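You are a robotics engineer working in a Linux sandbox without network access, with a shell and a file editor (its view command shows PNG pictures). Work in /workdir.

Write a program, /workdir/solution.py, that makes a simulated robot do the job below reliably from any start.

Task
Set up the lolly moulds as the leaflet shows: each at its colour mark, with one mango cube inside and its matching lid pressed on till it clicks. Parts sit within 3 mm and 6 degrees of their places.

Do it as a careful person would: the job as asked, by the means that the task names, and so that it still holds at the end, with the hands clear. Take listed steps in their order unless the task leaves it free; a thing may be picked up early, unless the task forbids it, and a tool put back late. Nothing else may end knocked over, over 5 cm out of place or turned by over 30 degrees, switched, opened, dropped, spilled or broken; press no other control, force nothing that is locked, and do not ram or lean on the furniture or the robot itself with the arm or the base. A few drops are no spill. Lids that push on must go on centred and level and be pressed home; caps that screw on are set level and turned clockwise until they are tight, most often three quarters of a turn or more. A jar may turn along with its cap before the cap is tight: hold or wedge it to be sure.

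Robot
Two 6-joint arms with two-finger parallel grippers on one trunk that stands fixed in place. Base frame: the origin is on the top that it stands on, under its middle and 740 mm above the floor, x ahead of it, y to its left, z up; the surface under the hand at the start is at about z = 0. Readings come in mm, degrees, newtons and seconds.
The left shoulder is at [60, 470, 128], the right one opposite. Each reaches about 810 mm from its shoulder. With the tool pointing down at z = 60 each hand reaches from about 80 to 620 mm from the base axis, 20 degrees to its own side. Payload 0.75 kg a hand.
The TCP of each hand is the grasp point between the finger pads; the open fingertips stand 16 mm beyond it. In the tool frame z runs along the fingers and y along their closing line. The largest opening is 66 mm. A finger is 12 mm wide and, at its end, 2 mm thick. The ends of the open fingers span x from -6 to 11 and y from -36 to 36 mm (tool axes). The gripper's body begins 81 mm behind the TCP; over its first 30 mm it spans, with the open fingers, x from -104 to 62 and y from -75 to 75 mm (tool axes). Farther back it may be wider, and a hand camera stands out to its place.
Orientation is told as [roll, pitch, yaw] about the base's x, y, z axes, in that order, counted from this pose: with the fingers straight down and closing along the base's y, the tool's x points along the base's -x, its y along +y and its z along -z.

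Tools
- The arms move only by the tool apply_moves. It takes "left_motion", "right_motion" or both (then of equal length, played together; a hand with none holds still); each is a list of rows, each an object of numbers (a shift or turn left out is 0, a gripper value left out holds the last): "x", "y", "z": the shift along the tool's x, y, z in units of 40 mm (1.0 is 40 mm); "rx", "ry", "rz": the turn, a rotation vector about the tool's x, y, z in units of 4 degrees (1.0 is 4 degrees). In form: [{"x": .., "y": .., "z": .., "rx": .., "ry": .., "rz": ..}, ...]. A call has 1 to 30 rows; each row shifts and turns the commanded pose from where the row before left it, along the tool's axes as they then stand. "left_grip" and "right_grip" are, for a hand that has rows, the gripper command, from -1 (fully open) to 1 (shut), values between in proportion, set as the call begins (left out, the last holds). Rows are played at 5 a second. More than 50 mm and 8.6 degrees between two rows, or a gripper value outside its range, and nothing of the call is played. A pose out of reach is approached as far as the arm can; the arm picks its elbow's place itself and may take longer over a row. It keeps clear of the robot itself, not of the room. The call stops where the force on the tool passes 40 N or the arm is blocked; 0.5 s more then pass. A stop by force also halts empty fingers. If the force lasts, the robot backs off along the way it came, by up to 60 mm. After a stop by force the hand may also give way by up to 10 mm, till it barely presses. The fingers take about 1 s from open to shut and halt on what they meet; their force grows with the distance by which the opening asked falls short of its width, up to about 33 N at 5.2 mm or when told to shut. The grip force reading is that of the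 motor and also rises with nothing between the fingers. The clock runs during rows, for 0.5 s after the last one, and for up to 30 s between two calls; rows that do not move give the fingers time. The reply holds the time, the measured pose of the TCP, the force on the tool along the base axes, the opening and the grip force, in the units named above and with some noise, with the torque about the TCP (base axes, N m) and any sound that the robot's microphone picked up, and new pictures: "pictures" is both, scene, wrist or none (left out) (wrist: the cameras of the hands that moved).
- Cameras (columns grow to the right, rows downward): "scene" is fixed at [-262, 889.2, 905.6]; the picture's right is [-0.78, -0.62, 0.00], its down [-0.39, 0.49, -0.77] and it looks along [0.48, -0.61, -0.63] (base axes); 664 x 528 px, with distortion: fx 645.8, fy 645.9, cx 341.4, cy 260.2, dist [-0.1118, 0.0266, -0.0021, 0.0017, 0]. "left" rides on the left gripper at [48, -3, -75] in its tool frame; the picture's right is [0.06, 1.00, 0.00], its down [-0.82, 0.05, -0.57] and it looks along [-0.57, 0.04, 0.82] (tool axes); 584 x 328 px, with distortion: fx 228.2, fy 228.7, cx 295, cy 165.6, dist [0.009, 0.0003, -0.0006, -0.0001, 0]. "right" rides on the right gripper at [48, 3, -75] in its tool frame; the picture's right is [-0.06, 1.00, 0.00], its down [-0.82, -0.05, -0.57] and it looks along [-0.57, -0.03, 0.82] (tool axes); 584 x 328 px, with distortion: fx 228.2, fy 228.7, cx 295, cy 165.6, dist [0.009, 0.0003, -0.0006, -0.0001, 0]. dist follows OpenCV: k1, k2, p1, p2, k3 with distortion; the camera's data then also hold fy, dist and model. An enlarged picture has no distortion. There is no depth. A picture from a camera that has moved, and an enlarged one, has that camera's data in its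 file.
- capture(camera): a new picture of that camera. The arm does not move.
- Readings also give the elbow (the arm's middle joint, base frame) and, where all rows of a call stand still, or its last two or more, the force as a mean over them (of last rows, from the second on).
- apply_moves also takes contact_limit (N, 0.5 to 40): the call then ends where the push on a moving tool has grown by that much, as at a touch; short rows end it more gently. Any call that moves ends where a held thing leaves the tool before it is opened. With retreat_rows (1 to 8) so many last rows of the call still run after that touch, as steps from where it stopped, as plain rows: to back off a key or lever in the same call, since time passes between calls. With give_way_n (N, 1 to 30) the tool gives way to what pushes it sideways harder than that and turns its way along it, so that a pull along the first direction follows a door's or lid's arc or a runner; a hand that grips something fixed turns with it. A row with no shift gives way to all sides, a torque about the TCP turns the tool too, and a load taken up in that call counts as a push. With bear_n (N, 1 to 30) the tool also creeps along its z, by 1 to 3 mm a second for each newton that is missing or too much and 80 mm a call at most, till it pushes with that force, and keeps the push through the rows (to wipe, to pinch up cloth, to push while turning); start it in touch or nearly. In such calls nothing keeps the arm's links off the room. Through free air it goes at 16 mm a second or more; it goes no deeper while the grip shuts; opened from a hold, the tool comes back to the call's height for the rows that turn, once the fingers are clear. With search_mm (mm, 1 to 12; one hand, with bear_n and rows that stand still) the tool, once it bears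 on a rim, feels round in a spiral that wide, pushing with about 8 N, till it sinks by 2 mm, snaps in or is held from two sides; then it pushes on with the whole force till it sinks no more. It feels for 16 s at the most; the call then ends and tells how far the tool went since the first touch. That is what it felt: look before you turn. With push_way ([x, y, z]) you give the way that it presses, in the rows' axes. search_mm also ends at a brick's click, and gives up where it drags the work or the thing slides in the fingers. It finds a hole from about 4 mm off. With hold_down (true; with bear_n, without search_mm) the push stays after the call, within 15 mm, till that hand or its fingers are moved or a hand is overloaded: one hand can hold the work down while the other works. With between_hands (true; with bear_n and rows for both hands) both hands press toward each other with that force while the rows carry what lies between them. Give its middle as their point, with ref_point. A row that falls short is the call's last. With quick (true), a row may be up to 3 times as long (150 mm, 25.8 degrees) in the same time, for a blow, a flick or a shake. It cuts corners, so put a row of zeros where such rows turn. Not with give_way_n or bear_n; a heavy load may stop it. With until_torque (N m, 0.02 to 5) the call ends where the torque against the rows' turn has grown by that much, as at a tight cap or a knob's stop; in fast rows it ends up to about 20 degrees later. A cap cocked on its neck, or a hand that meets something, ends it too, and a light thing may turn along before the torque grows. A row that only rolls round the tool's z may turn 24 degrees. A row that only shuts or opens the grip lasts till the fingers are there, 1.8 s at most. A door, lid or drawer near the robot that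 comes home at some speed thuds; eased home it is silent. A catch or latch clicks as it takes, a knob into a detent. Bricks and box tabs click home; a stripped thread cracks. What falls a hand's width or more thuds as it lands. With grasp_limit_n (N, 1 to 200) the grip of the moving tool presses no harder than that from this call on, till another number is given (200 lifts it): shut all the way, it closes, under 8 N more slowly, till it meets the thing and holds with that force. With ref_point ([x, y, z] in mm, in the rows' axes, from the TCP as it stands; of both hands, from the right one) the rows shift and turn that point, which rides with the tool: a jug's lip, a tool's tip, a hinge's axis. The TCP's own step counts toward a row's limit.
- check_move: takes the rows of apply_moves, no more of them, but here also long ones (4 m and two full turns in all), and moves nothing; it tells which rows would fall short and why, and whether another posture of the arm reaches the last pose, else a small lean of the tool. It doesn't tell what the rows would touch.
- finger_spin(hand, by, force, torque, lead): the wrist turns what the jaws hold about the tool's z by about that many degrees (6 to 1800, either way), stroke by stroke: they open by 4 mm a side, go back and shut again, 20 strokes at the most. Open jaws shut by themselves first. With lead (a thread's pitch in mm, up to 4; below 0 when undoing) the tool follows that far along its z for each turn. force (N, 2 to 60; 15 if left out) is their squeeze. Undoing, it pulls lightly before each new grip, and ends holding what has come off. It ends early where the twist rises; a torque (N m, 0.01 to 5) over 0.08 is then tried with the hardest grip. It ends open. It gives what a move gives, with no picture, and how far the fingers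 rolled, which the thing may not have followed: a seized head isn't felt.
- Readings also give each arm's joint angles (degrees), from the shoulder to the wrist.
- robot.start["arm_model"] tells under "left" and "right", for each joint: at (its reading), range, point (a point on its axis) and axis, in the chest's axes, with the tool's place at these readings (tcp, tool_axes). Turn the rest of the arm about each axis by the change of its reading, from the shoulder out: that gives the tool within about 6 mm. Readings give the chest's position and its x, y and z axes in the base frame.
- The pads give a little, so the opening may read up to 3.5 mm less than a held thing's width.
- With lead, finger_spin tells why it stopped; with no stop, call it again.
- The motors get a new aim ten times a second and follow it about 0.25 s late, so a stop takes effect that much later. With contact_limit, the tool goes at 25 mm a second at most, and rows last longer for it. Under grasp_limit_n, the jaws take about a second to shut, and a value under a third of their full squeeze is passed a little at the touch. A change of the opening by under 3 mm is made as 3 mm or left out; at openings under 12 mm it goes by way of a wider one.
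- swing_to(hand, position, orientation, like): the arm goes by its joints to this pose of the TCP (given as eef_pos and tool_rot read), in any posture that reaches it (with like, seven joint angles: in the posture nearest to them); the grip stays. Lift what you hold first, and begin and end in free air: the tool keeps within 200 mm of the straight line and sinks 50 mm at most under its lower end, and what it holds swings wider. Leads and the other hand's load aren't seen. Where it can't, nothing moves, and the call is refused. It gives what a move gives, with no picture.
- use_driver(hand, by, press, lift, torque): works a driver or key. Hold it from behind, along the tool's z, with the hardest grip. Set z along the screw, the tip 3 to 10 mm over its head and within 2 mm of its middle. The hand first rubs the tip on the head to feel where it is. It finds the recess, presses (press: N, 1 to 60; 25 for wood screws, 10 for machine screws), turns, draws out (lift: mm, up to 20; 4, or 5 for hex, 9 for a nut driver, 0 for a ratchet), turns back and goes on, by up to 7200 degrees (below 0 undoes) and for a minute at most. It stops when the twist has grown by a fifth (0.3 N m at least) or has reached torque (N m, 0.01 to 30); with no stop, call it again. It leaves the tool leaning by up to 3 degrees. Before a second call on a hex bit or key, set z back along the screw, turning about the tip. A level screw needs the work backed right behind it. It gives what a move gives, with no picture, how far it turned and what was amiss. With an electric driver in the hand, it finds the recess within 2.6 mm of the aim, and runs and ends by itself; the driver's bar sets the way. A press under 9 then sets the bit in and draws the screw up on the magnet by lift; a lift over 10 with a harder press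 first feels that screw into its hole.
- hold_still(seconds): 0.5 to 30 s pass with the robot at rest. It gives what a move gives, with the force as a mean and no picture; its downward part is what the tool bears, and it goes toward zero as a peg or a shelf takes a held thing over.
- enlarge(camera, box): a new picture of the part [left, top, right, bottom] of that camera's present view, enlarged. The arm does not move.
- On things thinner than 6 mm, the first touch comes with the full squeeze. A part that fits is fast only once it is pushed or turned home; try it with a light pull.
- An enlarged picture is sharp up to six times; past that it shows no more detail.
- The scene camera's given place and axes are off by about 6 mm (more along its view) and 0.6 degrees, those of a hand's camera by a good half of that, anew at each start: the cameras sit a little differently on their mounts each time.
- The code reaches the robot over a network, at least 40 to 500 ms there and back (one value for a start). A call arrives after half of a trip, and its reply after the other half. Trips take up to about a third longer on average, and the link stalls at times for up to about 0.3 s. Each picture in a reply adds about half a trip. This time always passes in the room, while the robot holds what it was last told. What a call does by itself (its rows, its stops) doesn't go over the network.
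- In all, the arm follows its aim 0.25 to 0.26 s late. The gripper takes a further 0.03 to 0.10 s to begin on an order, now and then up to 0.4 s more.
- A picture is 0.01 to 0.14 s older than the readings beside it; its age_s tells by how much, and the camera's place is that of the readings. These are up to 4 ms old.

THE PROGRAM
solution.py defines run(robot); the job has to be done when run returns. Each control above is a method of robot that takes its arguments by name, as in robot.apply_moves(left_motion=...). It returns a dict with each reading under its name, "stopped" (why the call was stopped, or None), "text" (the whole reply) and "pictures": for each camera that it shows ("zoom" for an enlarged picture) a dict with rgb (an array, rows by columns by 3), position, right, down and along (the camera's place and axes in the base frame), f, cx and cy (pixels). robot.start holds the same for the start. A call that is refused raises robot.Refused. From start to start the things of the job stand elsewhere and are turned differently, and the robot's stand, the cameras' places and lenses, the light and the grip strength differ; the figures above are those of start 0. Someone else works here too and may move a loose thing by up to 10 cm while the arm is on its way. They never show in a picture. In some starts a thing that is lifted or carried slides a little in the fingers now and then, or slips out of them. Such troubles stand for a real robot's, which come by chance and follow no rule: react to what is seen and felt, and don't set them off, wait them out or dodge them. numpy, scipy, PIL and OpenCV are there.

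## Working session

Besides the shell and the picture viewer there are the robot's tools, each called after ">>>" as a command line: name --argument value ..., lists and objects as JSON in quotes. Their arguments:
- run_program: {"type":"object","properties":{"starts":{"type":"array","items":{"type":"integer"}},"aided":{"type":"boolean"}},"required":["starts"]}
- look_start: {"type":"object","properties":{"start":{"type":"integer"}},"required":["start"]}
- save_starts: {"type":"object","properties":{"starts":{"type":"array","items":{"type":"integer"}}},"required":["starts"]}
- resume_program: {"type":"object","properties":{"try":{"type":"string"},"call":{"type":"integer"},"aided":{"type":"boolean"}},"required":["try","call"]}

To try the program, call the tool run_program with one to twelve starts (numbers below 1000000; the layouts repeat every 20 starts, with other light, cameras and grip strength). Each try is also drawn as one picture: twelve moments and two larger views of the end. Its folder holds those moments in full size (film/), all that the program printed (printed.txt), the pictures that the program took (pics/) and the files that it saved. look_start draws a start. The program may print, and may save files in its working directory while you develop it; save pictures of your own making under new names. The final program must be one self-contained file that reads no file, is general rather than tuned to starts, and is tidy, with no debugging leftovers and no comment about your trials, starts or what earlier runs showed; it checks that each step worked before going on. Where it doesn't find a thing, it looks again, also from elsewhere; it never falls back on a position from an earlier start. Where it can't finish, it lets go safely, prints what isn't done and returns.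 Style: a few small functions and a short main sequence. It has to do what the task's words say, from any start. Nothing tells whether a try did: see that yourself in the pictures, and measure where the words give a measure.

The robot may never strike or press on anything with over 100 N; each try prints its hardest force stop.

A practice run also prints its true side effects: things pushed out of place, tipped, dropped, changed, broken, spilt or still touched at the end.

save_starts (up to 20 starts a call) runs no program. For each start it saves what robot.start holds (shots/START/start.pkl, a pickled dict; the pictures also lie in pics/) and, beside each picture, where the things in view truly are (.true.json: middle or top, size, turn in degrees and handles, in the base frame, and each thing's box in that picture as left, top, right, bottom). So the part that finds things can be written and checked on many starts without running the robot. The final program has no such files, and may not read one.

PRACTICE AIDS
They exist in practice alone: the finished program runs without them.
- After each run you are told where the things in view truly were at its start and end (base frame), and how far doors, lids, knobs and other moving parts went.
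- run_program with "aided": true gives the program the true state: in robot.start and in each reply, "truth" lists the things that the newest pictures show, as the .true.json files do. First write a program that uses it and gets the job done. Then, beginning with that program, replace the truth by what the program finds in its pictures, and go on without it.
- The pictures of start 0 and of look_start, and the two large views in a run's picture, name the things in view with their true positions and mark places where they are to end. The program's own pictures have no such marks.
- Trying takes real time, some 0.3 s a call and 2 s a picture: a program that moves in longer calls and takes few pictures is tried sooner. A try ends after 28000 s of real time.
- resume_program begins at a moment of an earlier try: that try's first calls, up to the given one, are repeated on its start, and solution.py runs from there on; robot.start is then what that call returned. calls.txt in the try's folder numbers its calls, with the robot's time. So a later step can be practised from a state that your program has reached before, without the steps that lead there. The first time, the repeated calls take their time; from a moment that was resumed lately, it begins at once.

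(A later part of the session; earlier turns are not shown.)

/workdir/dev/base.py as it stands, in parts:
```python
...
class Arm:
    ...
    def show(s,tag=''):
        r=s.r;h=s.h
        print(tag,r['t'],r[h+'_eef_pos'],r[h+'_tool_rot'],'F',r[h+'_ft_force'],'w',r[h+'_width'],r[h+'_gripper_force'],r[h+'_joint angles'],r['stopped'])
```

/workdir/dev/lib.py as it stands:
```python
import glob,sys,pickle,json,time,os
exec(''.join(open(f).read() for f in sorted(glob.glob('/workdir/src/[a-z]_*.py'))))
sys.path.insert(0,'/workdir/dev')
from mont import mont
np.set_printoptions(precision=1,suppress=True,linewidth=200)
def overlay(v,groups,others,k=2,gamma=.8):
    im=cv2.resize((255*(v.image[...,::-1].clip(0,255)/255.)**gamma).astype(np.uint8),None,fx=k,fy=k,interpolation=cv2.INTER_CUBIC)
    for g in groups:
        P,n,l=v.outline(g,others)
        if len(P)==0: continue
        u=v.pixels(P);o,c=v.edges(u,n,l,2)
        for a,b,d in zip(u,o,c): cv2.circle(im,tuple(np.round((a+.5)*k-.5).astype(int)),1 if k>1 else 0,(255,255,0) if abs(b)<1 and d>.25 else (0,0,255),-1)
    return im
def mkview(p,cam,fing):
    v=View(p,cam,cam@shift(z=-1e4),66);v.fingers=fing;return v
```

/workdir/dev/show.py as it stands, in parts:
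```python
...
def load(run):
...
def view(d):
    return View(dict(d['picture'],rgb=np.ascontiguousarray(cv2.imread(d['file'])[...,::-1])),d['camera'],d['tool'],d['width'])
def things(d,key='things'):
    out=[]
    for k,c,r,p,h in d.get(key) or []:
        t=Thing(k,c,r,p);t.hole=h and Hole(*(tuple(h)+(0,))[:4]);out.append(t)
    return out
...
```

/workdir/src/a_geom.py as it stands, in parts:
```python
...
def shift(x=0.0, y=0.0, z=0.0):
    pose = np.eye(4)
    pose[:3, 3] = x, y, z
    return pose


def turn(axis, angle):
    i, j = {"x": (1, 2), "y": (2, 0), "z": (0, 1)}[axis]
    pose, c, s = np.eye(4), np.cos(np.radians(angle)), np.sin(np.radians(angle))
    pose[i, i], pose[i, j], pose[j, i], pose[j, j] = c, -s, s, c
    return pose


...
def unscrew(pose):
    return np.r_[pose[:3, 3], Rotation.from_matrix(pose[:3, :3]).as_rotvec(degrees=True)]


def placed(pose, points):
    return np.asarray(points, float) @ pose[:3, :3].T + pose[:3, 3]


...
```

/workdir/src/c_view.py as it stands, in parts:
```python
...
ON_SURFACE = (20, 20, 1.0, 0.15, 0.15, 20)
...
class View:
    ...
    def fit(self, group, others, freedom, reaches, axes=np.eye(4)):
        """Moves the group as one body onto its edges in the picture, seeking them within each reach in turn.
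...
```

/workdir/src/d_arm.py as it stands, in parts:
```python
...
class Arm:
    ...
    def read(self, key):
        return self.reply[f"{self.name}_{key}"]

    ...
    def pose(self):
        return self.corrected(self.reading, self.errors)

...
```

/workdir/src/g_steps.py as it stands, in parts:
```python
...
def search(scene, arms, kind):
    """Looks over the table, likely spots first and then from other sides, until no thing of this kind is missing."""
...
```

>>> run_program --starts '[33,39,35,31,27,20,23,24,30,36,37,38]' --aided true

```text
start 33: the program ran to its end; ended at 3675 s after 1805 calls; force stops 0; side effects: none; picture: runs/016_start33/film.png
truly, at the start (base frame, mm): lolly stand middle [280.0, -102.0, 26.0], turned 133.0 degrees; lolly mould middle [351.0, 217.0, 45.0], turned -73.0 degrees; mango cube middle [200.0, 285.0, 17.0], turned -90.0 degrees; lolly mould middle [418.0, 230.0, 45.0], turned -90.0 degrees; mango cube middle [242.0, 285.0, 17.0], turned -90.0 degrees; lolly mould middle [333.0, 150.0, 45.0], turned -90.0 degrees; mango cube middle [200.0, 230.0, 17.0], turned -90.0 degrees; lolly mould middle [407.0, 143.0, 45.0], turned 163.0 degrees; mango cube middle [242.0, 230.0, 17.0], turned -90.0 degrees; lolly mould middle [333.0, 310.0, 45.0], turned -90.0 degrees; mango cube middle [200.0, 175.0, 17.0], turned -90.0 degrees; mango cube middle [242.0, 175.0, 17.0], turned -90.0 degrees; stick lid middle [341.0, -317.0, 55.0], turned -88.0 degrees; stick lid middle [251.0, -320.0, 55.0], turned -88.0 degrees; stick lid middle [347.0, -477.0, 55.0], turned -88.0 degrees; stick lid middle [257.0, -480.0, 55.0], turned -88.0 degrees
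truly, at the end (base frame, mm): lolly stand middle [282.0, -100.0, 26.0], turned 134.0 degrees; lolly mould middle [305.0, -175.0, 48.0], turned -119.0 degrees; lolly mould middle [356.0, -125.0, 48.0], turned -141.0 degrees; lolly mould middle [257.0, -123.0, 48.0], turned -117.0 degrees; lolly mould middle [307.0, -75.0, 48.0], turned 133.0 degrees; lolly mould middle [208.0, -73.0, 48.0], turned -134.0 degrees; lolly mould middle [258.0, -26.0, 48.0], turned -73.0 degrees; stick lid middle [341.0, -317.0, 55.0], turned -88.0 degrees; stick lid middle [356.0, -125.0, 89.0], turned -46.0 degrees; stick lid middle [257.0, -123.0, 89.0], turned 130.0 degrees; stick lid middle [317.0, -70.0, 91.0], turned 131.0 degrees; stick lid middle [208.0, -73.0, 89.0], turned -45.0 degrees; stick lid middle [272.0, -23.0, 91.0], turned -51.0 degrees; lolly lid tray middle [299.0, -399.0, 25.0], turned -88.0 degrees; napkin middle [301.0, 557.0, 18.0], its own corners [[265.0, 511.0, 1.0], [216.0, 579.0, 15.0], [330.0, 658.0, 1.0], [417.0, 447.0, 1.0]], 32% lying open; lolly mould tray middle [313.0, 230.0, 8.0], turned -90.0 degrees
            ~~~~~~~^^^^^^^^^^^^^^^^^^^
  File "solution.py", line 794, in recover
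    return search(scene, arms, kind) or any(
           ~~~~~~^^^^^^^^^^^^^^^^^^^
  File "solution.py", line 1021, in search
    c = _S["calls"]; r = _se(scene, arms, kind)
                         ~~~^^^^^^^^^^^^^^^^^^^
  File "solution.py", line 697, in search
    scene.update(arm.look())
                 ~~~~~~~~^^
  File "solution.py", line 1040, in _lookw
    if len(_VIEWS) > 420: raise RuntimeError("too many looks")
                          ^^^^^^^^^^^^^^^^^^^^^^^^^^^^^^^^^^^^
RuntimeError: too many looks

{'stop': 1, 'put': 7, 'stand': 84, 'check': 45, 'search': 13}
calls 1805 looks 421 real 3455 cpu 233

start 39: the program ran to its end; ended at 1643 s after 833 calls; force stops 1, the hardest at 40 N; side effects: none; picture: runs/016_start39/film.png
truly, at the start (base frame, mm): lolly stand middle [273.0, -72.0, 26.0], turned -57.0 degrees; lolly mould middle [333.0, 230.0, 45.0], turned -90.0 degrees; lolly mould middle [418.0, 230.0, 45.0], turned -90.0 degrees; mango cube middle [242.0, 285.0, 17.0], turned -90.0 degrees; lolly mould middle [333.0, 150.0, 45.0], turned -90.0 degrees; lolly mould middle [439.0, 130.0, 45.0], turned 64.0 degrees; mango cube middle [242.0, 230.0, 17.0], turned -90.0 degrees; lolly mould middle [333.0, 310.0, 45.0], turned -90.0 degrees; lolly mould middle [418.0, 310.0, 45.0], turned -90.0 degrees; mango cube middle [242.0, 175.0, 17.0], turned -90.0 degrees; stick lid middle [351.0, -286.0, 55.0], turned -82.0 degrees; stick lid middle [262.0, -298.0, 55.0], turned -82.0 degrees; stick lid middle [372.0, -444.0, 55.0], turned -82.0 degrees; stick lid middle [283.0, -456.0, 55.0], turned -82.0 degrees; stick lid middle [362.0, -365.0, 55.0], turned -82.0 degrees; stick lid middle [272.0, -377.0, 55.0], turned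 -82.0 degrees
truly, at the end (base frame, mm): lolly stand middle [272.0, -72.0, 26.0], turned -57.0 degrees; lolly mould middle [264.0, 5.0, 48.0], turned -167.0 degrees; lolly mould middle [205.0, -33.0, 48.0], turned -137.0 degrees; lolly mould middle [302.0, -53.0, 48.0], turned -133.0 degrees; mango cube middle [302.0, -55.0, 19.0], turned 130.0 degrees; lolly mould middle [244.0, -92.0, 48.0], turned 45.0 degrees; lolly mould middle [340.0, -110.0, 48.0], turned -137.0 degrees; lolly mould middle [282.0, -150.0, 48.0], turned -138.0 degrees; mango cube middle [205.0, -30.0, 20.0], turned -176.0 degrees; stick lid middle [205.0, -33.0, 89.0], turned -56.0 degrees; stick lid middle [264.0, 5.0, 89.0], turned -57.0 degrees; stick lid middle [244.0, -92.0, 89.0], turned 126.0 degrees; stick lid middle [302.0, -53.0, 89.0], turned 124.0 degrees; stick lid middle [282.0, -150.0, 89.0], turned -56.0 degrees; stick lid middle [340.0, -110.0, 89.0], turned -57.0 degrees; napkin middle [301.0, 557.0, 18.0], its own corners [[265.0, 511.0, 1.0], [216.0, 579.0, 15.0], [330.0, 658.0, 1.0], [417.0, 447.0, 1.0]], 32% lying open
{'stop': 5, 'take': 1, 'put': 3, 'search': 8}
calls 833 looks 137 real 1946 cpu 97

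start 35: the program ran to its end; ended at 1479 s after 887 calls; force stops 0; side effects: none; picture: runs/016_start35/film.png
truly, at the start (base frame, mm): lolly stand middle [412.0, -20.0, 26.0], turned 96.0 degrees; lolly mould middle [383.0, 280.0, 45.0], turned -90.0 degrees; mango cube middle [250.0, 335.0, 17.0], turned -90.0 degrees; lolly mould middle [468.0, 280.0, 45.0], turned -90.0 degrees; mango cube middle [292.0, 335.0, 17.0], turned -90.0 degrees; lolly mould middle [383.0, 200.0, 45.0], turned -90.0 degrees; mango cube middle [250.0, 280.0, 17.0], turned -90.0 degrees; lolly mould middle [477.0, 210.0, 45.0], turned -99.0 degrees; mango cube middle [292.0, 280.0, 17.0], turned -90.0 degrees; lolly mould middle [383.0, 360.0, 45.0], turned -90.0 degrees; mango cube middle [250.0, 225.0, 17.0], turned -90.0 degrees; lolly mould middle [468.0, 360.0, 45.0], turned -90.0 degrees; mango cube middle [292.0, 225.0, 17.0], turned -90.0 degrees; stick lid middle [405.0, -241.0, 55.0], turned -82.0 degrees; stick lid middle [316.0, -254.0, 55.0], turned -82.0 degrees; stick lid middle [427.0, -400.0, 55.0], turned -82.0 degrees
truly, at the end (base frame, mm): lolly stand middle [413.0, -23.0, 26.0], turned 95.0 degrees; lolly mould middle [455.0, -88.0, 48.0], turned -148.0 degrees; lolly mould middle [384.0, -95.0, 48.0], turned -137.0 degrees; lolly mould middle [379.0, -25.0, 48.0], turned 92.0 degrees; lolly mould middle [447.0, -20.0, 48.0], turned -105.0 degrees; lolly mould middle [372.0, 44.0, 48.0], turned -101.0 degrees; lolly mould middle [441.0, 51.0, 48.0], turned -119.0 degrees; mango cube middle [371.0, 40.0, 19.0], turned -174.0 degrees; stick lid middle [384.0, -95.0, 89.0], turned -83.0 degrees; stick lid middle [455.0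, -88.0, 89.0], turned -85.0 degrees; stick lid middle [379.0, -25.0, 89.0], turned -84.0 degrees; stick lid middle [447.0, -20.0, 89.0], turned 106.0 degrees; stick lid middle [372.0, 44.0, 89.0], turned -85.0 degrees; stick lid middle [441.0, 51.0, 89.0], turned -85.0 degrees; napkin middle [351.0, 607.0, 18.0], its own corners [[315.0, 561.0, 1.0], [265.0, 629.0, 15.0], [380.0, 708.0, 1.0], [467.0, 498.0, 1.0]], 32% lying open; lolly lid tray middle [371.0, -327.0, 25.0], turned -82.0 degrees
{'stop': 4, 'appr': 11, 'search': 6, 'relay': 1}
calls 887 looks 166 real 1772 cpu 141

start 31: the program ran to its end; ended at 1317 s after 769 calls; force stops 1, the hardest at 40 N; side effects: none; picture: runs/016_start31/film.png
truly, at the start (base frame, mm): lolly stand middle [378.0, -102.0, 26.0], turned -169.0 degrees; lolly mould middle [371.0, 194.0, 45.0], turned -86.0 degrees; mango cube middle [235.0, 239.0, 17.0], turned -86.0 degrees; lolly mould middle [455.0, 200.0, 45.0], turned -86.0 degrees; mango cube middle [277.0, 242.0, 17.0], turned -86.0 degrees; lolly mould middle [376.0, 114.0, 45.0], turned -86.0 degrees; mango cube middle [238.0, 184.0, 17.0], turned -86.0 degrees; lolly mould middle [449.0, 105.0, 45.0], turned 173.0 degrees; mango cube middle [280.0, 187.0, 17.0], turned -86.0 degrees; lolly mould middle [365.0, 274.0, 45.0], turned -86.0 degrees; mango cube middle [242.0, 129.0, 17.0], turned -86.0 degrees; lolly mould middle [450.0, 279.0, 45.0], turned -86.0 degrees; mango cube middle [284.0, 132.0, 17.0], turned -86.0 degrees; stick lid middle [422.0, -349.0, 55.0], turned -93.0 degrees; stick lid middle [332.0, -345.0, 55.0], turned -93.0 degrees; stick lid middle [414.0, -509.0, 55.0], turned -93.0 degrees
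truly, at the end (base frame, mm): lolly stand middle [378.0, -104.0, 26.0], turned -167.0 degrees; lolly mould middle [455.0, -124.0, 48.0], turned -146.0 degrees; mango cube middle [317.0, -157.0, 20.0], turned -152.0 degrees; lolly mould middle [439.0, -54.0, 48.0], turned -106.0 degrees; lolly mould middle [386.0, -139.0, 48.0], turned -102.0 degrees; mango cube middle [373.0, -72.0, 20.0], turned -141.0 degrees; lolly mould middle [371.0, -70.0, 48.0], turned 163.0 degrees; mango cube middle [304.0, -85.0, 20.0], turned -88.0 degrees; lolly mould middle [302.0, -84.0, 48.0], turned -113.0 degrees; lolly mould middle [317.0, -154.0, 48.0], turned -67.0 degrees; stick lid middle [455.0, -124.0, 89.0], turned -169.0 degrees; stick lid middle [439.0, -54.0, 89.0], turned -168.0 degrees; stick lid middle [371.0, -70.0, 89.0], turned 12.0 degrees; stick lid middle [386.0, -139.0, 89.0], turned 11.0 degrees; stick lid middle [317.0, -154.0, 89.0], turned -168.0 degrees; stick lid middle [302.0, -84.0, 89.0], turned -170.0 degrees
{'stop': 5, 'put': 2, 'stand': 1, 'search': 8}
calls 769 looks 124 real 1583 cpu 90

start 27: the program ran to its end; ended at 1478 s after 778 calls; force stops 0; side effects: none; picture: runs/016_start27/film.png
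truly, at the start (base frame, mm): lolly stand middle [357.0, -18.0, 26.0], turned -5.0 degrees; lolly mould middle [381.0, 297.0, 45.0], turned -90.0 degrees; mango cube middle [248.0, 351.0, 17.0], turned -90.0 degrees; lolly mould middle [466.0, 297.0, 45.0], turned -90.0 degrees; mango cube middle [290.0, 351.0, 17.0], turned -90.0 degrees; lolly mould middle [381.0, 217.0, 45.0], turned -90.0 degrees; mango cube middle [249.0, 296.0, 17.0], turned -90.0 degrees; lolly mould middle [466.0, 217.0, 45.0], turned -90.0 degrees; mango cube middle [291.0, 296.0, 17.0], turned -90.0 degrees; lolly mould middle [381.0, 377.0, 45.0], turned -90.0 degrees; mango cube middle [249.0, 241.0, 17.0], turned -90.0 degrees; lolly mould middle [466.0, 377.0, 45.0], turned -90.0 degrees; mango cube middle [291.0, 241.0, 17.0], turned -90.0 degrees; stick lid middle [417.0, -260.0, 55.0], turned -90.0 degrees; stick lid middle [327.0, -260.0, 55.0], turned -90.0 degrees; stick lid middle [416.0, -420.0, 55.0], turned -90.0 degrees
truly, at the end (base frame, mm): lolly stand middle [359.0, -11.0, 26.0], turned -4.0 degrees; lolly mould middle [291.0, 28.0, 48.0], turned -123.0 degrees; lolly mould middle [288.0, -41.0, 48.0], turned -120.0 degrees; lolly mould middle [357.0, -47.0, 48.0], turned -104.0 degrees; mango cube middle [289.0, -40.0, 20.0], turned -176.0 degrees; lolly mould middle [361.0, 24.0, 48.0], turned -101.0 degrees; lolly mould middle [432.0, 18.0, 48.0], turned -121.0 degrees; lolly mould middle [426.0, -53.0, 48.0], turned -120.0 degrees; stick lid middle [288.0, -41.0, 89.0], turned 175.0 degrees; stick lid middle [291.0, 28.0, 89.0], turned -5.0 degrees; stick lid middle [357.0, -47.0, 89.0], turned 173.0 degrees; stick lid middle [361.0, 24.0, 89.0], turned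 -4.0 degrees; stick lid middle [426.0, -53.0, 89.0], turned 176.0 degrees; stick lid middle [432.0, 18.0, 89.0], turned 174.0 degrees; napkin middle [351.0, 607.0, 18.0], its own corners [[315.0, 561.0, 1.0], [265.0, 629.0, 15.0], [380.0, 708.0, 1.0], [467.0, 498.0, 1.0]], 32% lying open; lolly lid tray middle [371.0, -340.0, 25.0], turned -90.0 degrees
{'stop': 1, 'take': 1, 'put': 1, 'search': 7}
calls 778 looks 127 real 1827 cpu 92

start 20: the program ran to its end; ended at 1466 s after 786 calls; force stops 2, the hardest at 40 N; side effects: none; picture: runs/016_start20/film.png
truly, at the start (base frame, mm): lolly stand middle [348.0, 37.0, 26.0], turned -126.0 degrees; lolly mould middle [383.0, 330.0, 45.0], turned -90.0 degrees; mango cube middle [250.0, 385.0, 17.0], turned -90.0 degrees; lolly mould middle [468.0, 330.0, 45.0], turned -90.0 degrees; mango cube middle [292.0, 385.0, 17.0], turned -90.0 degrees; lolly mould middle [383.0, 250.0, 45.0], turned -90.0 degrees; mango cube middle [250.0, 330.0, 17.0], turned -90.0 degrees; lolly mould middle [467.0, 236.0, 45.0], turned 91.0 degrees; mango cube middle [292.0, 330.0, 17.0], turned -90.0 degrees; lolly mould middle [383.0, 410.0, 45.0], turned -90.0 degrees; mango cube middle [250.0, 275.0, 17.0], turned -90.0 degrees; lolly mould middle [468.0, 410.0, 45.0], turned -90.0 degrees; mango cube middle [292.0, 275.0, 17.0], turned -90.0 degrees; stick lid middle [377.0, -195.0, 55.0], turned -73.0 degrees; stick lid middle [290.0, -221.0, 55.0], turned -73.0 degrees; stick lid middle [423.0, -348.0, 55.0], turned -73.0 degrees
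truly, at the end (base frame, mm): lolly stand middle [348.0, 37.0, 26.0], turned -126.0 degrees; mango cube middle [375.0, 16.0, 19.0], turned 174.0 degrees; lolly mould middle [362.0, 114.0, 48.0], turned -123.0 degrees; lolly mould middle [320.0, 57.0, 48.0], turned -128.0 degrees; lolly mould middle [376.0, 15.0, 48.0], turned 46.0 degrees; lolly mould middle [280.0, 2.0, 48.0], turned -143.0 degrees; lolly mould middle [335.0, -41.0, 48.0], turned -144.0 degrees; stick lid middle [419.0, 74.0, 89.0], turned -129.0 degrees; stick lid middle [362.0, 114.0, 89.0], turned -127.0 degrees; stick lid middle [320.0, 57.0, 89.0], turned -126.0 degrees; stick lid middle [335.0, -41.0, 89.0], turned -125.0 degrees; stick lid middle [280.0, 2.0, 89.0], turned -125.0 degrees; napkin middle [351.0, 657.0, 18.0], its own corners [[315.0, 611.0, 1.0], [265.0, 679.0, 15.0], [380.0, 758.0, 1.0], [467.0, 548.0, 1.0]], 32% lying open; fruit dish middle [271.0, 330.0, 10.0], turned -90.0 degrees; lolly mould tray middle [363.0, 330.0, 8.0], turned -90.0 degrees; lolly lid tray middle [353.0, -287.0, 25.0], turned -73.0 degrees
{'stop': 6, 'put': 2, 'search': 8}
calls 786 looks 127 real 1753 cpu 92

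start 23: the program ran to its end; ended at 1163 s after 722 calls; force stops 0; side effects: none; picture: runs/016_start23/film.png
truly, at the start (base frame, mm): lolly stand middle [337.0, -68.0, 26.0], turned 3.0 degrees; lolly mould middle [383.0, 230.0, 45.0], turned -90.0 degrees; mango cube middle [250.0, 285.0, 17.0], turned -90.0 degrees; lolly mould middle [468.0, 230.0, 45.0], turned -90.0 degrees; mango cube middle [292.0, 285.0, 17.0], turned -90.0 degrees; lolly mould middle [383.0, 150.0, 45.0], turned -90.0 degrees; mango cube middle [250.0, 230.0, 17.0], turned -90.0 degrees; lolly mould middle [468.0, 150.0, 45.0], turned -90.0 degrees; mango cube middle [292.0, 230.0, 17.0], turned -90.0 degrees; lolly mould middle [383.0, 310.0, 45.0], turned -90.0 degrees; mango cube middle [250.0, 175.0, 17.0], turned -90.0 degrees; lolly mould middle [468.0, 310.0, 45.0], turned -90.0 degrees; mango cube middle [292.0, 175.0, 17.0], turned -90.0 degrees; stick lid middle [434.0, -312.0, 55.0], turned -106.0 degrees; stick lid middle [347.0, -288.0, 55.0], turned -106.0 degrees; stick lid middle [390.0, -466.0, 55.0], turned -106.0 degrees
truly, at the end (base frame, mm): lolly stand middle [337.0, -69.0, 26.0], turned 3.0 degrees; lolly mould middle [269.0, -107.0, 48.0], turned -104.0 degrees; lolly mould middle [265.0, -37.0, 48.0], turned -95.0 degrees; lolly mould middle [338.0, -103.0, 48.0], turned -77.0 degrees; lolly mould middle [335.0, -33.0, 48.0], turned -97.0 degrees; mango cube middle [268.0, -107.0, 19.0], turned 55.0 degrees; lolly mould middle [409.0, -99.0, 48.0], turned -97.0 degrees; mango cube middle [332.0, -34.0, 19.0], turned -167.0 degrees; lolly mould middle [403.0, -30.0, 48.0], turned -129.0 degrees; mango cube middle [263.0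, -39.0, 20.0], turned 90.0 degrees; stick lid middle [269.0, -107.0, 89.0], turned -177.0 degrees; stick lid middle [265.0, -37.0, 89.0], turned -177.0 degrees; stick lid middle [338.0, -103.0, 89.0], turned -177.0 degrees; stick lid middle [335.0, -33.0, 89.0], turned -176.0 degrees; stick lid middle [409.0, -99.0, 89.0], turned -177.0 degrees; stick lid middle [403.0, -30.0, 89.0], turned 3.0 degrees
{'stop': 5, 'search': 6}
calls 722 looks 117 real 1351 cpu 92

start 24: the program ran to its end; ended at 1553 s after 765 calls; force stops 0; side effects: none; picture: runs/016_start24/film.png
truly, at the start (base frame, mm): lolly stand middle [377.0, -56.0, 26.0], turned -159.0 degrees; lolly mould middle [383.0, 230.0, 45.0], turned -90.0 degrees; mango cube middle [250.0, 285.0, 17.0], turned -90.0 degrees; lolly mould middle [468.0, 230.0, 45.0], turned -90.0 degrees; mango cube middle [292.0, 285.0, 17.0], turned -90.0 degrees; lolly mould middle [383.0, 150.0, 45.0], turned -90.0 degrees; mango cube middle [250.0, 230.0, 17.0], turned -90.0 degrees; lolly mould middle [449.0, 158.0, 45.0], turned 10.0 degrees; mango cube middle [292.0, 230.0, 17.0], turned -90.0 degrees; lolly mould middle [383.0, 310.0, 45.0], turned -90.0 degrees; mango cube middle [250.0, 175.0, 17.0], turned -90.0 degrees; lolly mould middle [468.0, 310.0, 45.0], turned -90.0 degrees; mango cube middle [292.0, 175.0, 17.0], turned -90.0 degrees; stick lid middle [429.0, -309.0, 55.0], turned -95.0 degrees; stick lid middle [339.0, -301.0, 55.0], turned -95.0 degrees; stick lid middle [415.0, -469.0, 55.0], turned -95.0 degrees
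truly, at the end (base frame, mm): lolly stand middle [375.0, -60.0, 26.0], turned -160.0 degrees; lolly mould middle [453.0, -68.0, 48.0], turned -141.0 degrees; lolly mould middle [428.0, -3.0, 48.0], turned -104.0 degrees; lolly mould middle [388.0, -92.0, 48.0], turned -72.0 degrees; lolly mould middle [363.0, -27.0, 48.0], turned -27.0 degrees; mango cube middle [324.0, -118.0, 20.0], turned -163.0 degrees; lolly mould middle [297.0, -51.0, 48.0], turned -129.0 degrees; mango cube middle [297.0, -51.0, 20.0], turned 88.0 degrees; lolly mould middle [321.0, -116.0, 48.0], turned -144.0 degrees; mango cube middle [364.0, -28.0, 20.0], turned -135.0 degrees; stick lid middle [453.0, -68.0, 89.0], turned -160.0 degrees; stick lid middle [428.0, -3.0, 89.0], turned -160.0 degrees; stick lid middle [363.0, -27.0, 89.0], turned -159.0 degrees; stick lid middle [388.0, -92.0, 89.0], turned -159.0 degrees; stick lid middle [321.0, -116.0, 89.0], turned -160.0 degrees; stick lid middle [297.0, -51.0, 89.0], turned -160.0 degrees
{'stop': 3, 'stand': 7, 'search': 5}
calls 765 looks 135 real 1737 cpu 94

start 30: the program ran to its end; ended at 1602 s after 798 calls; force stops 0; side effects: none; picture: runs/016_start30/film.png
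truly, at the start (base frame, mm): lolly stand middle [347.0, -76.0, 26.0], turned -10.0 degrees; lolly mould middle [376.0, 274.0, 45.0], turned -166.0 degrees; mango cube middle [250.0, 335.0, 17.0], turned -90.0 degrees; lolly mould middle [468.0, 280.0, 45.0], turned -90.0 degrees; mango cube middle [292.0, 335.0, 17.0], turned -90.0 degrees; lolly mould middle [383.0, 200.0, 45.0], turned -90.0 degrees; mango cube middle [250.0, 280.0, 17.0], turned -90.0 degrees; lolly mould middle [468.0, 200.0, 45.0], turned -90.0 degrees; mango cube middle [292.0, 280.0, 17.0], turned -90.0 degrees; lolly mould middle [383.0, 360.0, 45.0], turned -90.0 degrees; mango cube middle [250.0, 225.0, 17.0], turned -90.0 degrees; lolly mould middle [468.0, 360.0, 45.0], turned -90.0 degrees; mango cube middle [292.0, 225.0, 17.0], turned -90.0 degrees; stick lid middle [386.0, -261.0, 55.0], turned -79.0 degrees; stick lid middle [298.0, -279.0, 55.0], turned -79.0 degrees; stick lid middle [417.0, -418.0, 55.0], turned -79.0 degrees
truly, at the end (base frame, mm): lolly stand middle [345.0, -77.0, 26.0], turned -11.0 degrees; lolly mould middle [283.0, -29.0, 48.0], turned -179.0 degrees; lolly mould middle [270.0, -97.0, 48.0], turned -143.0 degrees; lolly mould middle [353.0, -42.0, 48.0], turned 139.0 degrees; lolly mould middle [339.0, -110.0, 48.0], turned -151.0 degrees; mango cube middle [269.0, -97.0, 20.0], turned -129.0 degrees; lolly mould middle [408.0, -123.0, 48.0], turned -104.0 degrees; mango cube middle [352.0, -44.0, 20.0], turned 157.0 degrees; lolly mould middle [420.0, -54.0, 48.0], turned -126.0 degrees; mango cube middle [280.0, -29.0, 20.0], turned -144.0 degrees; stick lid middle [270.0, -97.0, 89.0], turned 169.0 degrees; stick lid middle [283.0, -29.0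, 89.0], turned 170.0 degrees; stick lid middle [339.0, -110.0, 89.0], turned -11.0 degrees; stick lid middle [353.0, -42.0, 89.0], turned -10.0 degrees; stick lid middle [408.0, -123.0, 89.0], turned 170.0 degrees; stick lid middle [420.0, -54.0, 89.0], turned -11.0 degrees
{'stop': 5, 'put': 4, 'stand': 6, 'check': 1, 'search': 8}
calls 798 looks 133 real 1807 cpu 102

start 36: the program ran to its end; ended at 1621 s after 921 calls; force stops 0; side effects: none; picture: runs/016_start36/film.png
truly, at the start (base frame, mm): lolly stand middle [362.0, -119.0, 26.0], turned -84.0 degrees; lolly mould middle [367.0, 180.0, 45.0], turned -88.0 degrees; mango cube middle [233.0, 230.0, 17.0], turned -88.0 degrees; lolly mould middle [452.0, 182.0, 45.0], turned -88.0 degrees; mango cube middle [275.0, 231.0, 17.0], turned -88.0 degrees; lolly mould middle [370.0, 100.0, 45.0], turned -88.0 degrees; mango cube middle [235.0, 175.0, 17.0], turned -88.0 degrees; lolly mould middle [455.0, 102.0, 45.0], turned -88.0 degrees; mango cube middle [277.0, 176.0, 17.0], turned -88.0 degrees; lolly mould middle [365.0, 259.0, 45.0], turned -88.0 degrees; mango cube middle [237.0, 120.0, 17.0], turned -88.0 degrees; lolly mould middle [450.0, 262.0, 45.0], turned -88.0 degrees; mango cube middle [279.0, 121.0, 17.0], turned -88.0 degrees; stick lid middle [421.0, -345.0, 55.0], turned -102.0 degrees; stick lid middle [333.0, -327.0, 55.0], turned -102.0 degrees; stick lid middle [387.0, -502.0, 55.0], turned -102.0 degrees
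truly, at the end (base frame, mm): lolly stand middle [364.0, -118.0, 26.0], turned -83.0 degrees; lolly mould middle [391.0, -46.0, 48.0], turned -97.0 degrees; lolly mould middle [322.0, -54.0, 48.0], turned -122.0 degrees; lolly mould middle [398.0, -115.0, 48.0], turned -86.0 degrees; mango cube middle [328.0, -125.0, 20.0], turned 88.0 degrees; lolly mould middle [328.0, -124.0, 48.0], turned -78.0 degrees; lolly mould middle [338.0, -192.0, 48.0], turned -3.0 degrees; mango cube middle [391.0, -47.0, 20.0], turned 172.0 degrees; lolly mould middle [407.0, -185.0, 48.0], turned -68.0 degrees; mango cube middle [322.0, -53.0, 19.0], turned -172.0 degrees; stick lid middle [322.0, -54.0, 89.0], turned -81.0 degrees; stick lid middle [391.0, -46.0, 89.0], turned -84.0 degrees; stick lid middle [328.0, -124.0, 89.0], turned -81.0 degrees; stick lid middle [398.0, -115.0, 89.0], turned -84.0 degrees; stick lid middle [338.0, -192.0, 89.0], turned -83.0 degrees; stick lid middle [407.0, -185.0, 89.0], turned -85.0 degrees
{'stop': 4, 'put': 7, 'held': 1, 'search': 10}
calls 921 looks 148 real 1975 cpu 108

start 37: the program ran to its end; ended at 1612 s after 922 calls; force stops 0; side effects: none; picture: runs/016_start37/film.png
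truly, at the start (base frame, mm): lolly stand middle [394.0, -58.0, 26.0], turned -79.0 degrees; lolly mould middle [371.0, 228.0, 45.0], turned -90.0 degrees; mango cube middle [238.0, 282.0, 17.0], turned -90.0 degrees; lolly mould middle [456.0, 228.0, 45.0], turned -90.0 degrees; mango cube middle [280.0, 282.0, 17.0], turned -90.0 degrees; lolly mould middle [372.0, 148.0, 45.0], turned -90.0 degrees; mango cube middle [239.0, 227.0, 17.0], turned -90.0 degrees; lolly mould middle [490.0, 123.0, 45.0], turned 107.0 degrees; mango cube middle [281.0, 227.0, 17.0], turned -90.0 degrees; lolly mould middle [371.0, 308.0, 45.0], turned -90.0 degrees; mango cube middle [239.0, 172.0, 17.0], turned -90.0 degrees; lolly mould middle [456.0, 308.0, 45.0], turned -90.0 degrees; mango cube middle [281.0, 172.0, 17.0], turned -90.0 degrees; stick lid middle [397.0, -293.0, 55.0], turned -85.0 degrees; stick lid middle [308.0, -301.0, 55.0], turned -85.0 degrees; stick lid middle [411.0, -453.0, 55.0], turned -85.0 degrees
truly, at the end (base frame, mm): lolly stand middle [395.0, -58.0, 26.0], turned -79.0 degrees; lolly mould middle [347.0, 5.0, 48.0], turned -90.0 degrees; lolly mould middle [416.0, 18.0, 48.0], turned -115.0 degrees; lolly mould middle [361.0, -65.0, 48.0], turned -78.0 degrees; mango cube middle [362.0, -69.0, 20.0], turned -57.0 degrees; lolly mould middle [429.0, -51.0, 48.0], turned 90.0 degrees; lolly mould middle [375.0, -133.0, 48.0], turned -159.0 degrees; mango cube middle [345.0, 6.0, 20.0], turned -112.0 degrees; lolly mould middle [443.0, -119.0, 48.0], turned -61.0 degrees; mango cube middle [417.0, 20.0, 20.0], turned -151.0 degrees; stick lid middle [347.0, 5.0, 89.0], turned -79.0 degrees; stick lid middle [416.0, 18.0, 89.0], turned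 101.0 degrees; stick lid middle [361.0, -65.0, 89.0], turned 101.0 degrees; stick lid middle [429.0, -51.0, 89.0], turned -79.0 degrees; stick lid middle [375.0, -133.0, 89.0], turned -80.0 degrees; stick lid middle [443.0, -119.0, 89.0], turned -80.0 degrees
{'stop': 6, 'put': 2, 'check': 4, 'search': 8}
calls 922 looks 170 real 1725 cpu 108

start 38: the program ran to its end; ended at 1403 s after 864 calls; force stops 0; side effects: none; picture: runs/016_start38/film.png
truly, at the start (base frame, mm): lolly stand middle [325.0, -12.0, 26.0], turned 143.0 degrees; lolly mould middle [371.0, 338.0, 45.0], turned -85.0 degrees; mango cube middle [234.0, 381.0, 17.0], turned -85.0 degrees; lolly mould middle [455.0, 346.0, 45.0], turned -85.0 degrees; mango cube middle [275.0, 384.0, 17.0], turned -85.0 degrees; lolly mould middle [378.0, 258.0, 45.0], turned -85.0 degrees; mango cube middle [239.0, 326.0, 17.0], turned -85.0 degrees; lolly mould middle [462.0, 266.0, 45.0], turned -85.0 degrees; mango cube middle [280.0, 330.0, 17.0], turned -85.0 degrees; lolly mould middle [363.0, 418.0, 45.0], turned -85.0 degrees; mango cube middle [244.0, 271.0, 17.0], turned -85.0 degrees; lolly mould middle [448.0, 425.0, 45.0], turned -85.0 degrees; mango cube middle [285.0, 275.0, 17.0], turned -85.0 degrees; stick lid middle [412.0, -216.0, 55.0], turned -90.0 degrees; stick lid middle [322.0, -217.0, 55.0], turned -90.0 degrees; stick lid middle [412.0, -376.0, 55.0], turned -90.0 degrees
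truly, at the end (base frame, mm): lolly stand middle [326.0, -8.0, 26.0], turned 144.0 degrees; lolly mould middle [363.0, -77.0, 48.0], turned 61.0 degrees; lolly mould middle [403.0, -22.0, 48.0], turned -149.0 degrees; mango cube middle [364.0, -77.0, 20.0], turned -103.0 degrees; lolly mould middle [305.0, -36.0, 48.0], turned -124.0 degrees; lolly mould middle [347.0, 21.0, 48.0], turned -5.0 degrees; lolly mould middle [249.0, 6.0, 48.0], turned -123.0 degrees; lolly mould middle [289.0, 61.0, 48.0], turned -152.0 degrees; stick lid middle [363.0, -77.0, 89.0], turned 142.0 degrees; stick lid middle [403.0, -22.0, 89.0], turned -36.0 degrees; stick lid middle [305.0, -36.0, 89.0], turned -36.0 degrees; stick lid middle [347.0, 21.0, 89.0], turned -36.0 degrees; stick lid middle [249.0, 6.0, 89.0], turned -35.0 degrees; stick lid middle [289.0, 61.0, 89.0], turned -34.0 degrees; napkin middle [351.0, 657.0, 18.0], its own corners [[315.0, 611.0, 1.0], [265.0, 679.0, 15.0], [380.0, 758.0, 1.0], [467.0, 548.0, 1.0]], 32% lying open; fruit dish middle [259.0, 328.0, 10.0], turned -85.0 degrees
{'stop': 3, 'take': 1, 'put': 2, 'search': 6, 'relay': 3}
calls 864 looks 144 real 1692 cpu 104
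```

```bash
cd /workdir; cat > dev/feel.py <<'EOF'
import re,sys,glob,numpy as np
for f in sorted(glob.glob(f'/workdir/runs/{sys.argv[1]}*/log.txt')):
    L=open(f).read().split('\n');print(f.split('/')[3])
    st=None
    for i,l in enumerate(L):
        if 'TRUE stand' in l: st=np.array(re.findall(r'-?[\d.]+',l.split('stand')[1]),float)
        if 'search_mm' in l:
            j=next(k for k in range(i,len(L)) if 'press (' in L[k])
            nxt=[k for k in range(j,min(j+10,len(L))) if 'TRUE stand' in L[k]]
            dv=(np.array(re.findall(r'-?[\d.]+',L[nxt[0]].split('stand')[1]),float)-st).round().astype(int).tolist() if nxt else ''
            d=lambda s:re.search(r' d(\[.*?\])',s)[1].replace('  ',' ')
            why=re.search(r'hand\): (.*?)[;(]',l)
            went=re.search(r'first touch: (\[.*?\])',l)
            print('  ',l.split(']')[0][1:],l.split()[1],'t'+re.search(r' t(\d+)>',L[j])[1],'F'+re.search(r"bear_n': '(\d+)",l)[1],d(L[i-1]),'>',d(l),'snap' if 'snap' in l else '-',why[1][:14] if why else '',f'+{j-i-2}',L[j][-5:].strip()[0],dv)
EOF
python3 dev/feel.py 016
```

```text
016_start20
   510 r t34 F10 [ 1.2 1.2 10.5] > [ 5.9 9.9 -1.5] -  +4 F 
   551 l t1 F25 [0.2 0.1 5.7] > [ 4.2 -3. -2.8] snap it sank and be +0 T 
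   588 r t34 F10 [0.9 0.4 8.3] > [ 5.  3.5 -2.6] -  +5 F 
   629 l t12 F25 [ 0.9 -0.1 8.8] > [ 1.4 -5.9 2.8] - it sank and be +3 T 
   667 r t24 F10 [-0.6 0.2 5.6] > [ 3.3 -0.6 -0.6] -  +3 T 
   706 r t24 F25 [-1.1 -0.3 3.2] > [ 6.5 8.1 -2.6] snap it sank and be +0 T 
   742 r t0 F10 [-0.3 -1.1 5.3] > [ 1.6 0.2 -0. ] snap it sank and be +0 T 
   777 r t1 F25 [1. 1.8 5.8] > [2.9 0.5 0.5] -  +1 T 
016_start23
   531 r t16 F25 [0.6 1.7 5. ] > [ 6.5 5.6 -0.4] snap it sank and be +0 T 
   569 r t0 F10 [-1.1 0.3 4.9] > [1.3 1.4 0.2] snap it sank and be +0 T 
   604 r t0 F25 [-0.6 -0.4 4.7] > [ 2.6 2.4 -0.7] snap it sank and be +0 T 
   639 r t1 F10 [ 0.1 -0.4 6.2] > [ 1.5 -0.1 -0.5] snap it sank and be +0 T 
   674 r t0 F25 [-0.4 -0.2 4.7] > [ 2.2 1.3 -1.1] snap it sank and be +0 T 
   710 r t1 F10 [ 0.8 -1.7 5.4] > [-0.6 -5.6 1.7] -  +4 T [0, -1, 0]
016_start24
   572 r t24 F25 [0.6 0. 6.4] > [3.2 3.4 0.2] snap it sank and be +0 T 
   611 r t12 F10 [-0.8 0.8 9.2] > [ 1.6 -1.5 0.3] -  +3 T 
   650 r t12 F25 [ 0.6 -0.  4.6] > [ 3.3 3.5 -1.1] snap it sank and be +0 T 
   684 r t0 F10 [ 0.5 -0.4 4.8] > [-1.3 -3.8 0.9] -  +3 T [-1, -4, -1]
   720 r t1 F25 [0.3 0.5 5.5] > [1.4 2.7 0.2] snap it sank and be +0 T 
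   754 r t1 F10 [0.2 0.5 5.3] > [-4. -3.4 1.8] -  +3 T [-1, 0, 0]
016_start27
   509 r t34 F25 [-0.6 0.1 7.4] > [ 3. -0.2 2.6] -  +2 T 
   546 r t29 F10 [0.4 0.3 5.8] > [-1.1 4.4 -2.4] snap it sank and be +0 T 
   580 r t12 F25 [-1.  0.1 4.6] > [1.2 2.8 2.6] -  +3 T [0, 2, 0]
   617 r t15 F10 [0.3 0.1 7.4] > [ 4.1 -0.  1.3] -  +5 F 
   686 l t0 F25 [ 0.2 -0.2 5. ] > [ 1.7 -0.6 1.9] -  +3 T 
   726 r t0 F10 [ 0.1 -0.1 6.4] > [1.5 3.2 0.5] -  +3 T [1, 4, 1]
   765 r t1 F25 [ 1.7 -0.6 6. ] > [2.2 3. 2.1] -  +3 T [0, 1, 0]
016_start30
   620 r t15 F10 [-0. -0.2 8.2] > [2.4 0.3 0.2] snap it sank and be +0 T 
   654 r t0 F25 [0.2 0.8 7. ] > [2.1 2.1 0.6] snap it sank and be +0 T [0, 1, 0]
   687 r t0 F10 [-0.2 0.4 6. ] > [1. 3.1 0.8] snap it sank and be +0 T 
   720 r t0 F25 [ 0.4 -0.  5.3] > [3.2 1.6 0.2] snap it sank and be +0 T 
   753 r t0 F10 [ 0.8 -0.5 5.6] > [-3.1 -3.1 0.6] -  +3 T [-2, -2, -1]
   790 r t1 F25 [0.2 0. 4.7] > [ 1.1 1.9 -0.2] snap it sank and be +0 T 
016_start31
   536 r t12 F25 [0.6 0.9 9.5] > [ 2.6 -1.7 3.9] -  +4 F 
   573 r t12 F10 [0.2 1.1 6.9] > [2.2 0.7 0.9] snap it sank and be +0 T 
   606 r t1 F25 [-0.3 0.2 6.4] > [1.3 2.4 1. ] -  +2 T [1, 1, 0]
   645 r t0 F10 [-0.2 0.4 7.7] > [1.9 2.5 0.7] snap it sank and be +0 T 
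   682 r t1 F25 [-0.7 -0.7 4.9] > [ 1.7 2.5 -0. ] snap it sank and be +0 T 
   721 r t1 F10 [ 0.2 -0.2 4. ] > [ 0. -3.  1.1] -  +3 T [-1, -3, 2]
   759 r t0 F25 [ 1.4 -1.9 5.1] > [ 4.8 1.9 -1.3] snap it sank and be +0 T 
016_start33
   548 r t1 F10 [ 2.1 -0.5 6.2] > [3.6 4.3 2.7] -  +5 F 
   979 r t1 F25 [0.4 1.1 5.8] > [1.6 4.5 2.5] -  +5 F [2, 2, 1]
   1208 r t1 F10 [ 0. -0.5 5.2] > [-2.8 2.3 -2. ] -  +2 T 
   1436 r t0 F25 [-0.2 0.4 5.2] > [-1.9 4.2 0.3] snap it sank and be +0 T 
   1651 r t1 F10 [-0.6 0.7 5.5] > [-2.3 -5.1 0.6] -  +3 T 
016_start35
   685 r t31 F25 [ 0.6 -1.  2.6] > [-2.8 -1.8 0.8] -  +2 T [2, -3, -1]
   723 r t12 F10 [0.7 2.2 5.7] > [1.2 4.2 0.9] snap it sank and be +0 T 
   760 r t12 F25 [0.1 1.1 7.2] > [1.4 5.9 1.7] snap it sank and be +0 T 
   801 l t35 F10 [-0.7 0.3 5.6] > [-1.8 -1.  0.3] -  +3 T 
   842 r t24 F25 [-0.7 0.8 7.6] > [2.3 4. 0.2] snap it sank and be +0 T 
   878 r t1 F10 [0.5 1. 6.7] > [-0.6 -1.5 -0.6] snap it sank and be +0 T 
016_start36
   643 r t12 F25 [ 0.2 -0.  5.4] > [1.4 4.3 0.2] snap it sank and be +0 T 
   680 r t1 F10 [1.2 1.8 5.4] > [0.2 6.7 1. ] -  +5 F 
   721 r t0 F25 [1.2 1.4 6.2] > [ 1.8 -2.4 -0.8] snap it sank and be +0 T 
   755 r t1 F10 [-0.5 0.3 5.9] > [ 1.8 4.9 -0.2] -  +5 F 
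   804 r t0 F25 [ 0.3 -0.5 7.1] > [-1.9 -1.8 1.7] -  +3 T 
   840 r t1 F10 [-0.7 0.2 4.9] > [-0.4 2.5 -1. ] snap it sank and be +0 T 
   875 r t0 F25 [-0.3 0.3 6.1] > [1. 4. 0.3] snap it sank and be +0 T 
   911 r t0 F10 [0.9 0.1 5.7] > [ 3. -2.  0.5] -  +1 T [2, 0, 1]
016_start37
   737 r t30 F10 [ 0.9 -0.3 9.6] > [1.4 4.3 0.8] snap it sank and be +0 T 
   771 r t15 F25 [-0.1 -0.6 5.1] > [ 2.  2.7 -1.5] snap it sank and be +0 T [1, 0, 0]
   805 r t12 F10 [0.7 1.2 4.3] > [ 1.6 3. -0.2] snap it sank and be +0 T 
   845 r t0 F25 [-1.3 -0.3 6.3] > [ 2.  4. -1.1] snap it sank and be +0 T 
   880 r t0 F10 [ 0.2 -0.9 4.1] > [ 1.3 0.7 -0.5] snap it sank and be +0 T 
   913 r t0 F25 [-0.5 0.3 6.2] > [ 2.4 2.8 -0.2] snap it sank and be +0 T 
016_start38
   595 l t0 F10 [-0.1 0.4 5.9] > [ 3.3 -3.4 1.8] -  +3 T 
   679 l t13 F25 [1.8 0.4 4.6] > [ 4.7 -3.7 2.8] snap it sank and be +0 T 
   746 l t25 F10 [-0.9 0.8 3.2] > [ 2.5 -3.  0.1] snap it sank and be +0 T 
   781 r t0 F25 [-0.1 -0.4 4.9] > [-0.6 4.4 -0.6] snap it sank and be +0 T 
   814 r t0 F10 [0.6 0.2 7.2] > [-2.6 2.3 0.3] -  +3 T 
   851 r t0 F25 [-0.3 0.2 7.2] > [ 0.7 1.4 -0.1] -  +3 T [1, 4, 2]
016_start39
   531 r t0 F25 [-0.6 0.4 5.5] > [-0.3 3.  0.9] -  +4 F [1, 0, 0]
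   573 l t0 F10 [1.7 1.1 6.9] > [ 3.1 -2.2 -0.6] snap it sank and be +0 T 
   617 r t0 F25 [ 0.4 -0.7 6.8] > [ 1.6 1.2 -1.8] snap it sank and be +0 T 
   652 r t0 F10 [0.1 2.8 5.4] > [-1.6 8.8 1. ] -  +5 F [0, 1, 0]
   701 r t0 F25 [-0.3 -0.1 5.6] > [ 0.6 -2.6 1.9] -  +3 T [-1, -2, 0]
   747 r t0 F10 [ 1.4 -0.7 5.9] > [ 1.6 -0.7 -0.8] snap it sank and be +0 T 
   787 r t0 F25 [ 0. -0.5 7.2] > [-0.8 1.8 0.9] -  +1 T 
   824 r t1 F10 [-0.8 -1.1 5.2] > [ 0.  1.5 -0.9] snap it sank and be +0 T 
```

```bash
cd /workdir && cat > /tmp/rim.py <<'EOF'
exec(open('/workdir/dev/show.py').read().split("if __name__")[0])
from collections import defaultdict
import re
allo=[];rep=[];tr=[]
for r in sorted(glob.glob('/workdir/runs/016*')):
    run=os.path.basename(r);D=load(run);L=open(r+'/log.txt').read()
    calls={int(a):(k,int(x),int(y)) for a,k,x,y in re.findall(r'\[(\d+)\] check \((mould|cube) H(-?\d+),(-?\d+).*-> True',L)}
    O=defaultdict(list)
    for i,d in enumerate(D['views']):
        if d['call'] not in calls: continue
        k,x,y=calls[d['call']];T=things(d);v=view(d);st=next(t for t in T if t.kind=='stand')
        m=next((t for t in T if t.kind=='mould' and t.hole and t.hole[:2]==(x,y)),None)
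        if m is None: continue
        v.fit([st],T,ON_SURFACE,(3,0,0))
        p0=st.pose@shift(x,y,7);m.pose=p0.copy()
        v.fit([m],T,(3,3,2,.1,.1,.1),(4,3,0,0))
        o=(inv(p0)@m.pose@shift(z=82))[:3,3]-(0,0,82);O[x,y].append(o)
        ts=[t for t in d['truth'] if t['name']=='lolly stand']
        if ts:
            P=shift(*ts[0]['centre'][:2])@turn('z',ts[0]['yaw'])
            if abs(unscrew(inv(P)@st.pose)[5])>90:P=P@turn('z',180)
            c=[placed(inv(P@shift(x,y)),t['centre'])[:2] for t in d['truth'] if t['name']=='lolly mould']
            c=min(c,key=norm);tr.append(np.r_[o[:2],c])
    print(run[9:],*[' '.join(f'{o[0]:.1f},{o[1]:.1f}' for o in x)+' |' for x in O.values()])
    allo+=[x[-1] for x in O.values()];rep+=[x[-1]-x[0] for x in O.values() if len(x)>1]
print('rms',np.sqrt((np.array(allo)**2).mean(0)).round(2).tolist(),'repeat',np.sqrt((np.array(rep)**2).mean(0)).round(2).tolist())
tr=np.array(tr);print(np.corrcoef(tr.T).round(2).tolist(),tr.std(0).round(2).tolist())
EOF
python3 /tmp/rim.py
```

```text
20 -0.8,0.5 -0.1,-0.8 | 0.9,-0.9 0.3,0.2 | 0.4,-0.6 0.2,-0.6 | -0.6,-0.1 -0.1,-0.3 | 0.5,-0.9 -0.6,-0.7 | 0.4,-0.7 0.3,-0.6 |
23 -0.5,-0.9 -0.4,-0.4 | 0.4,0.1 -0.9,0.4 | 1.0,0.2 0.7,-0.0 | 0.6,1.0 0.6,-0.2 | 0.4,0.3 0.9,0.7 | -0.1,1.0 0.6,0.2 |
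24 -0.0,0.0 -0.4,-0.5 | -0.5,0.4 0.5,1.1 | -0.7,-0.3 -0.3,-0.1 | 0.8,-0.9 0.1,-0.7 | 0.2,-1.5 0.1,-0.7 | -0.5,-0.5 -0.3,-0.3 |
27 -0.8,0.1 -1.0,0.1 | 0.3,0.1 0.4,-0.2 | 0.3,0.2 -0.0,1.1 | 0.7,0.3 0.3,0.6 | -0.2,1.1 -0.3,-0.2 | -0.3,0.2 0.2,0.1 |
30 -0.9,0.1 -0.6,0.1 | -1.3,0.2 -0.5,0.2 | -0.5,0.8 -1.1,0.1 | -1.0,0.5 0.1,0.6 | -0.0,0.2 0.3,-0.5 | -0.5,0.1 0.3,0.5 |
31 -0.4,-0.7 -0.6,0.3 | -0.8,-0.2 -0.1,-0.3 | 0.0,-1.0 0.1,0.0 | 0.9,-0.8 0.6,-0.1 | 0.7,0.2 0.3,0.1 | -0.1,-1.0 0.2,0.5 |
33 -1.9,-0.2 0.1,-1.0 | -1.2,1.0 -0.2,-1.4 | -0.8,1.4 1.4,-0.6 | 0.1,2.4 -0.1,1.3 | -2.1,-3.0 -0.3,0.5 | -1.1,3.4 -1.3,0.2 |
35 -0.9,0.5 -0.7,0.4 | 0.0,-1.0 0.1,0.1 | -0.4,-0.4 -0.2,-0.6 | -0.1,1.3 -0.4,-0.6 | -0.6,-0.7 -0.6,0.4 | 0.3,-1.1 0.2,-0.6 |
36 -0.5,-0.6 0.3,-0.0 | -0.8,0.1 -1.2,0.1 | -0.2,1.0 -0.0,-0.4 | 0.2,-1.0 0.5,-0.3 | -0.6,-0.3 -1.0,0.1 | -0.3,0.4 -0.3,-0.3 |
37 1.0,-0.0 0.1,0.0 | 0.9,-0.1 0.9,-0.6 | -0.3,1.3 -0.3,-1.3 | -0.9,-0.3 -0.0,-0.1 | 0.9,0.7 0.6,0.5 | 0.4,0.7 -0.2,-0.0 |
38 0.5,-0.9 -0.2,-0.5 | -0.2,-0.2 0.3,-0.5 | -0.6,-0.3 -0.2,-0.1 | 0.2,0.5 0.2,0.3 | -0.4,0.4 -0.8,0.3 | -0.1,-0.5 0.1,-0.3 |
39 -0.9,0.2 0.4,0.6 | -0.5,0.0 -0.7,-0.2 | -0.5,-0.6 -0.4,-0.5 | -1.2,0.3 -1.2,0.3 | -0.2,-0.1 -0.3,-0.1 | 0.1,1.3 -0.4,0.5 |
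rms [0.54, 0.52, 1.47] repeat [0.65, 0.97, 0.33]
[[1.0, -0.05, 0.56, 0.0], [-0.05, 1.0, -0.02, 0.47], [0.56, -0.02, 1.0, -0.1], [0.0, 0.47, -0.1, 1.0]] [0.61, 0.73, 0.74, 0.8]
```

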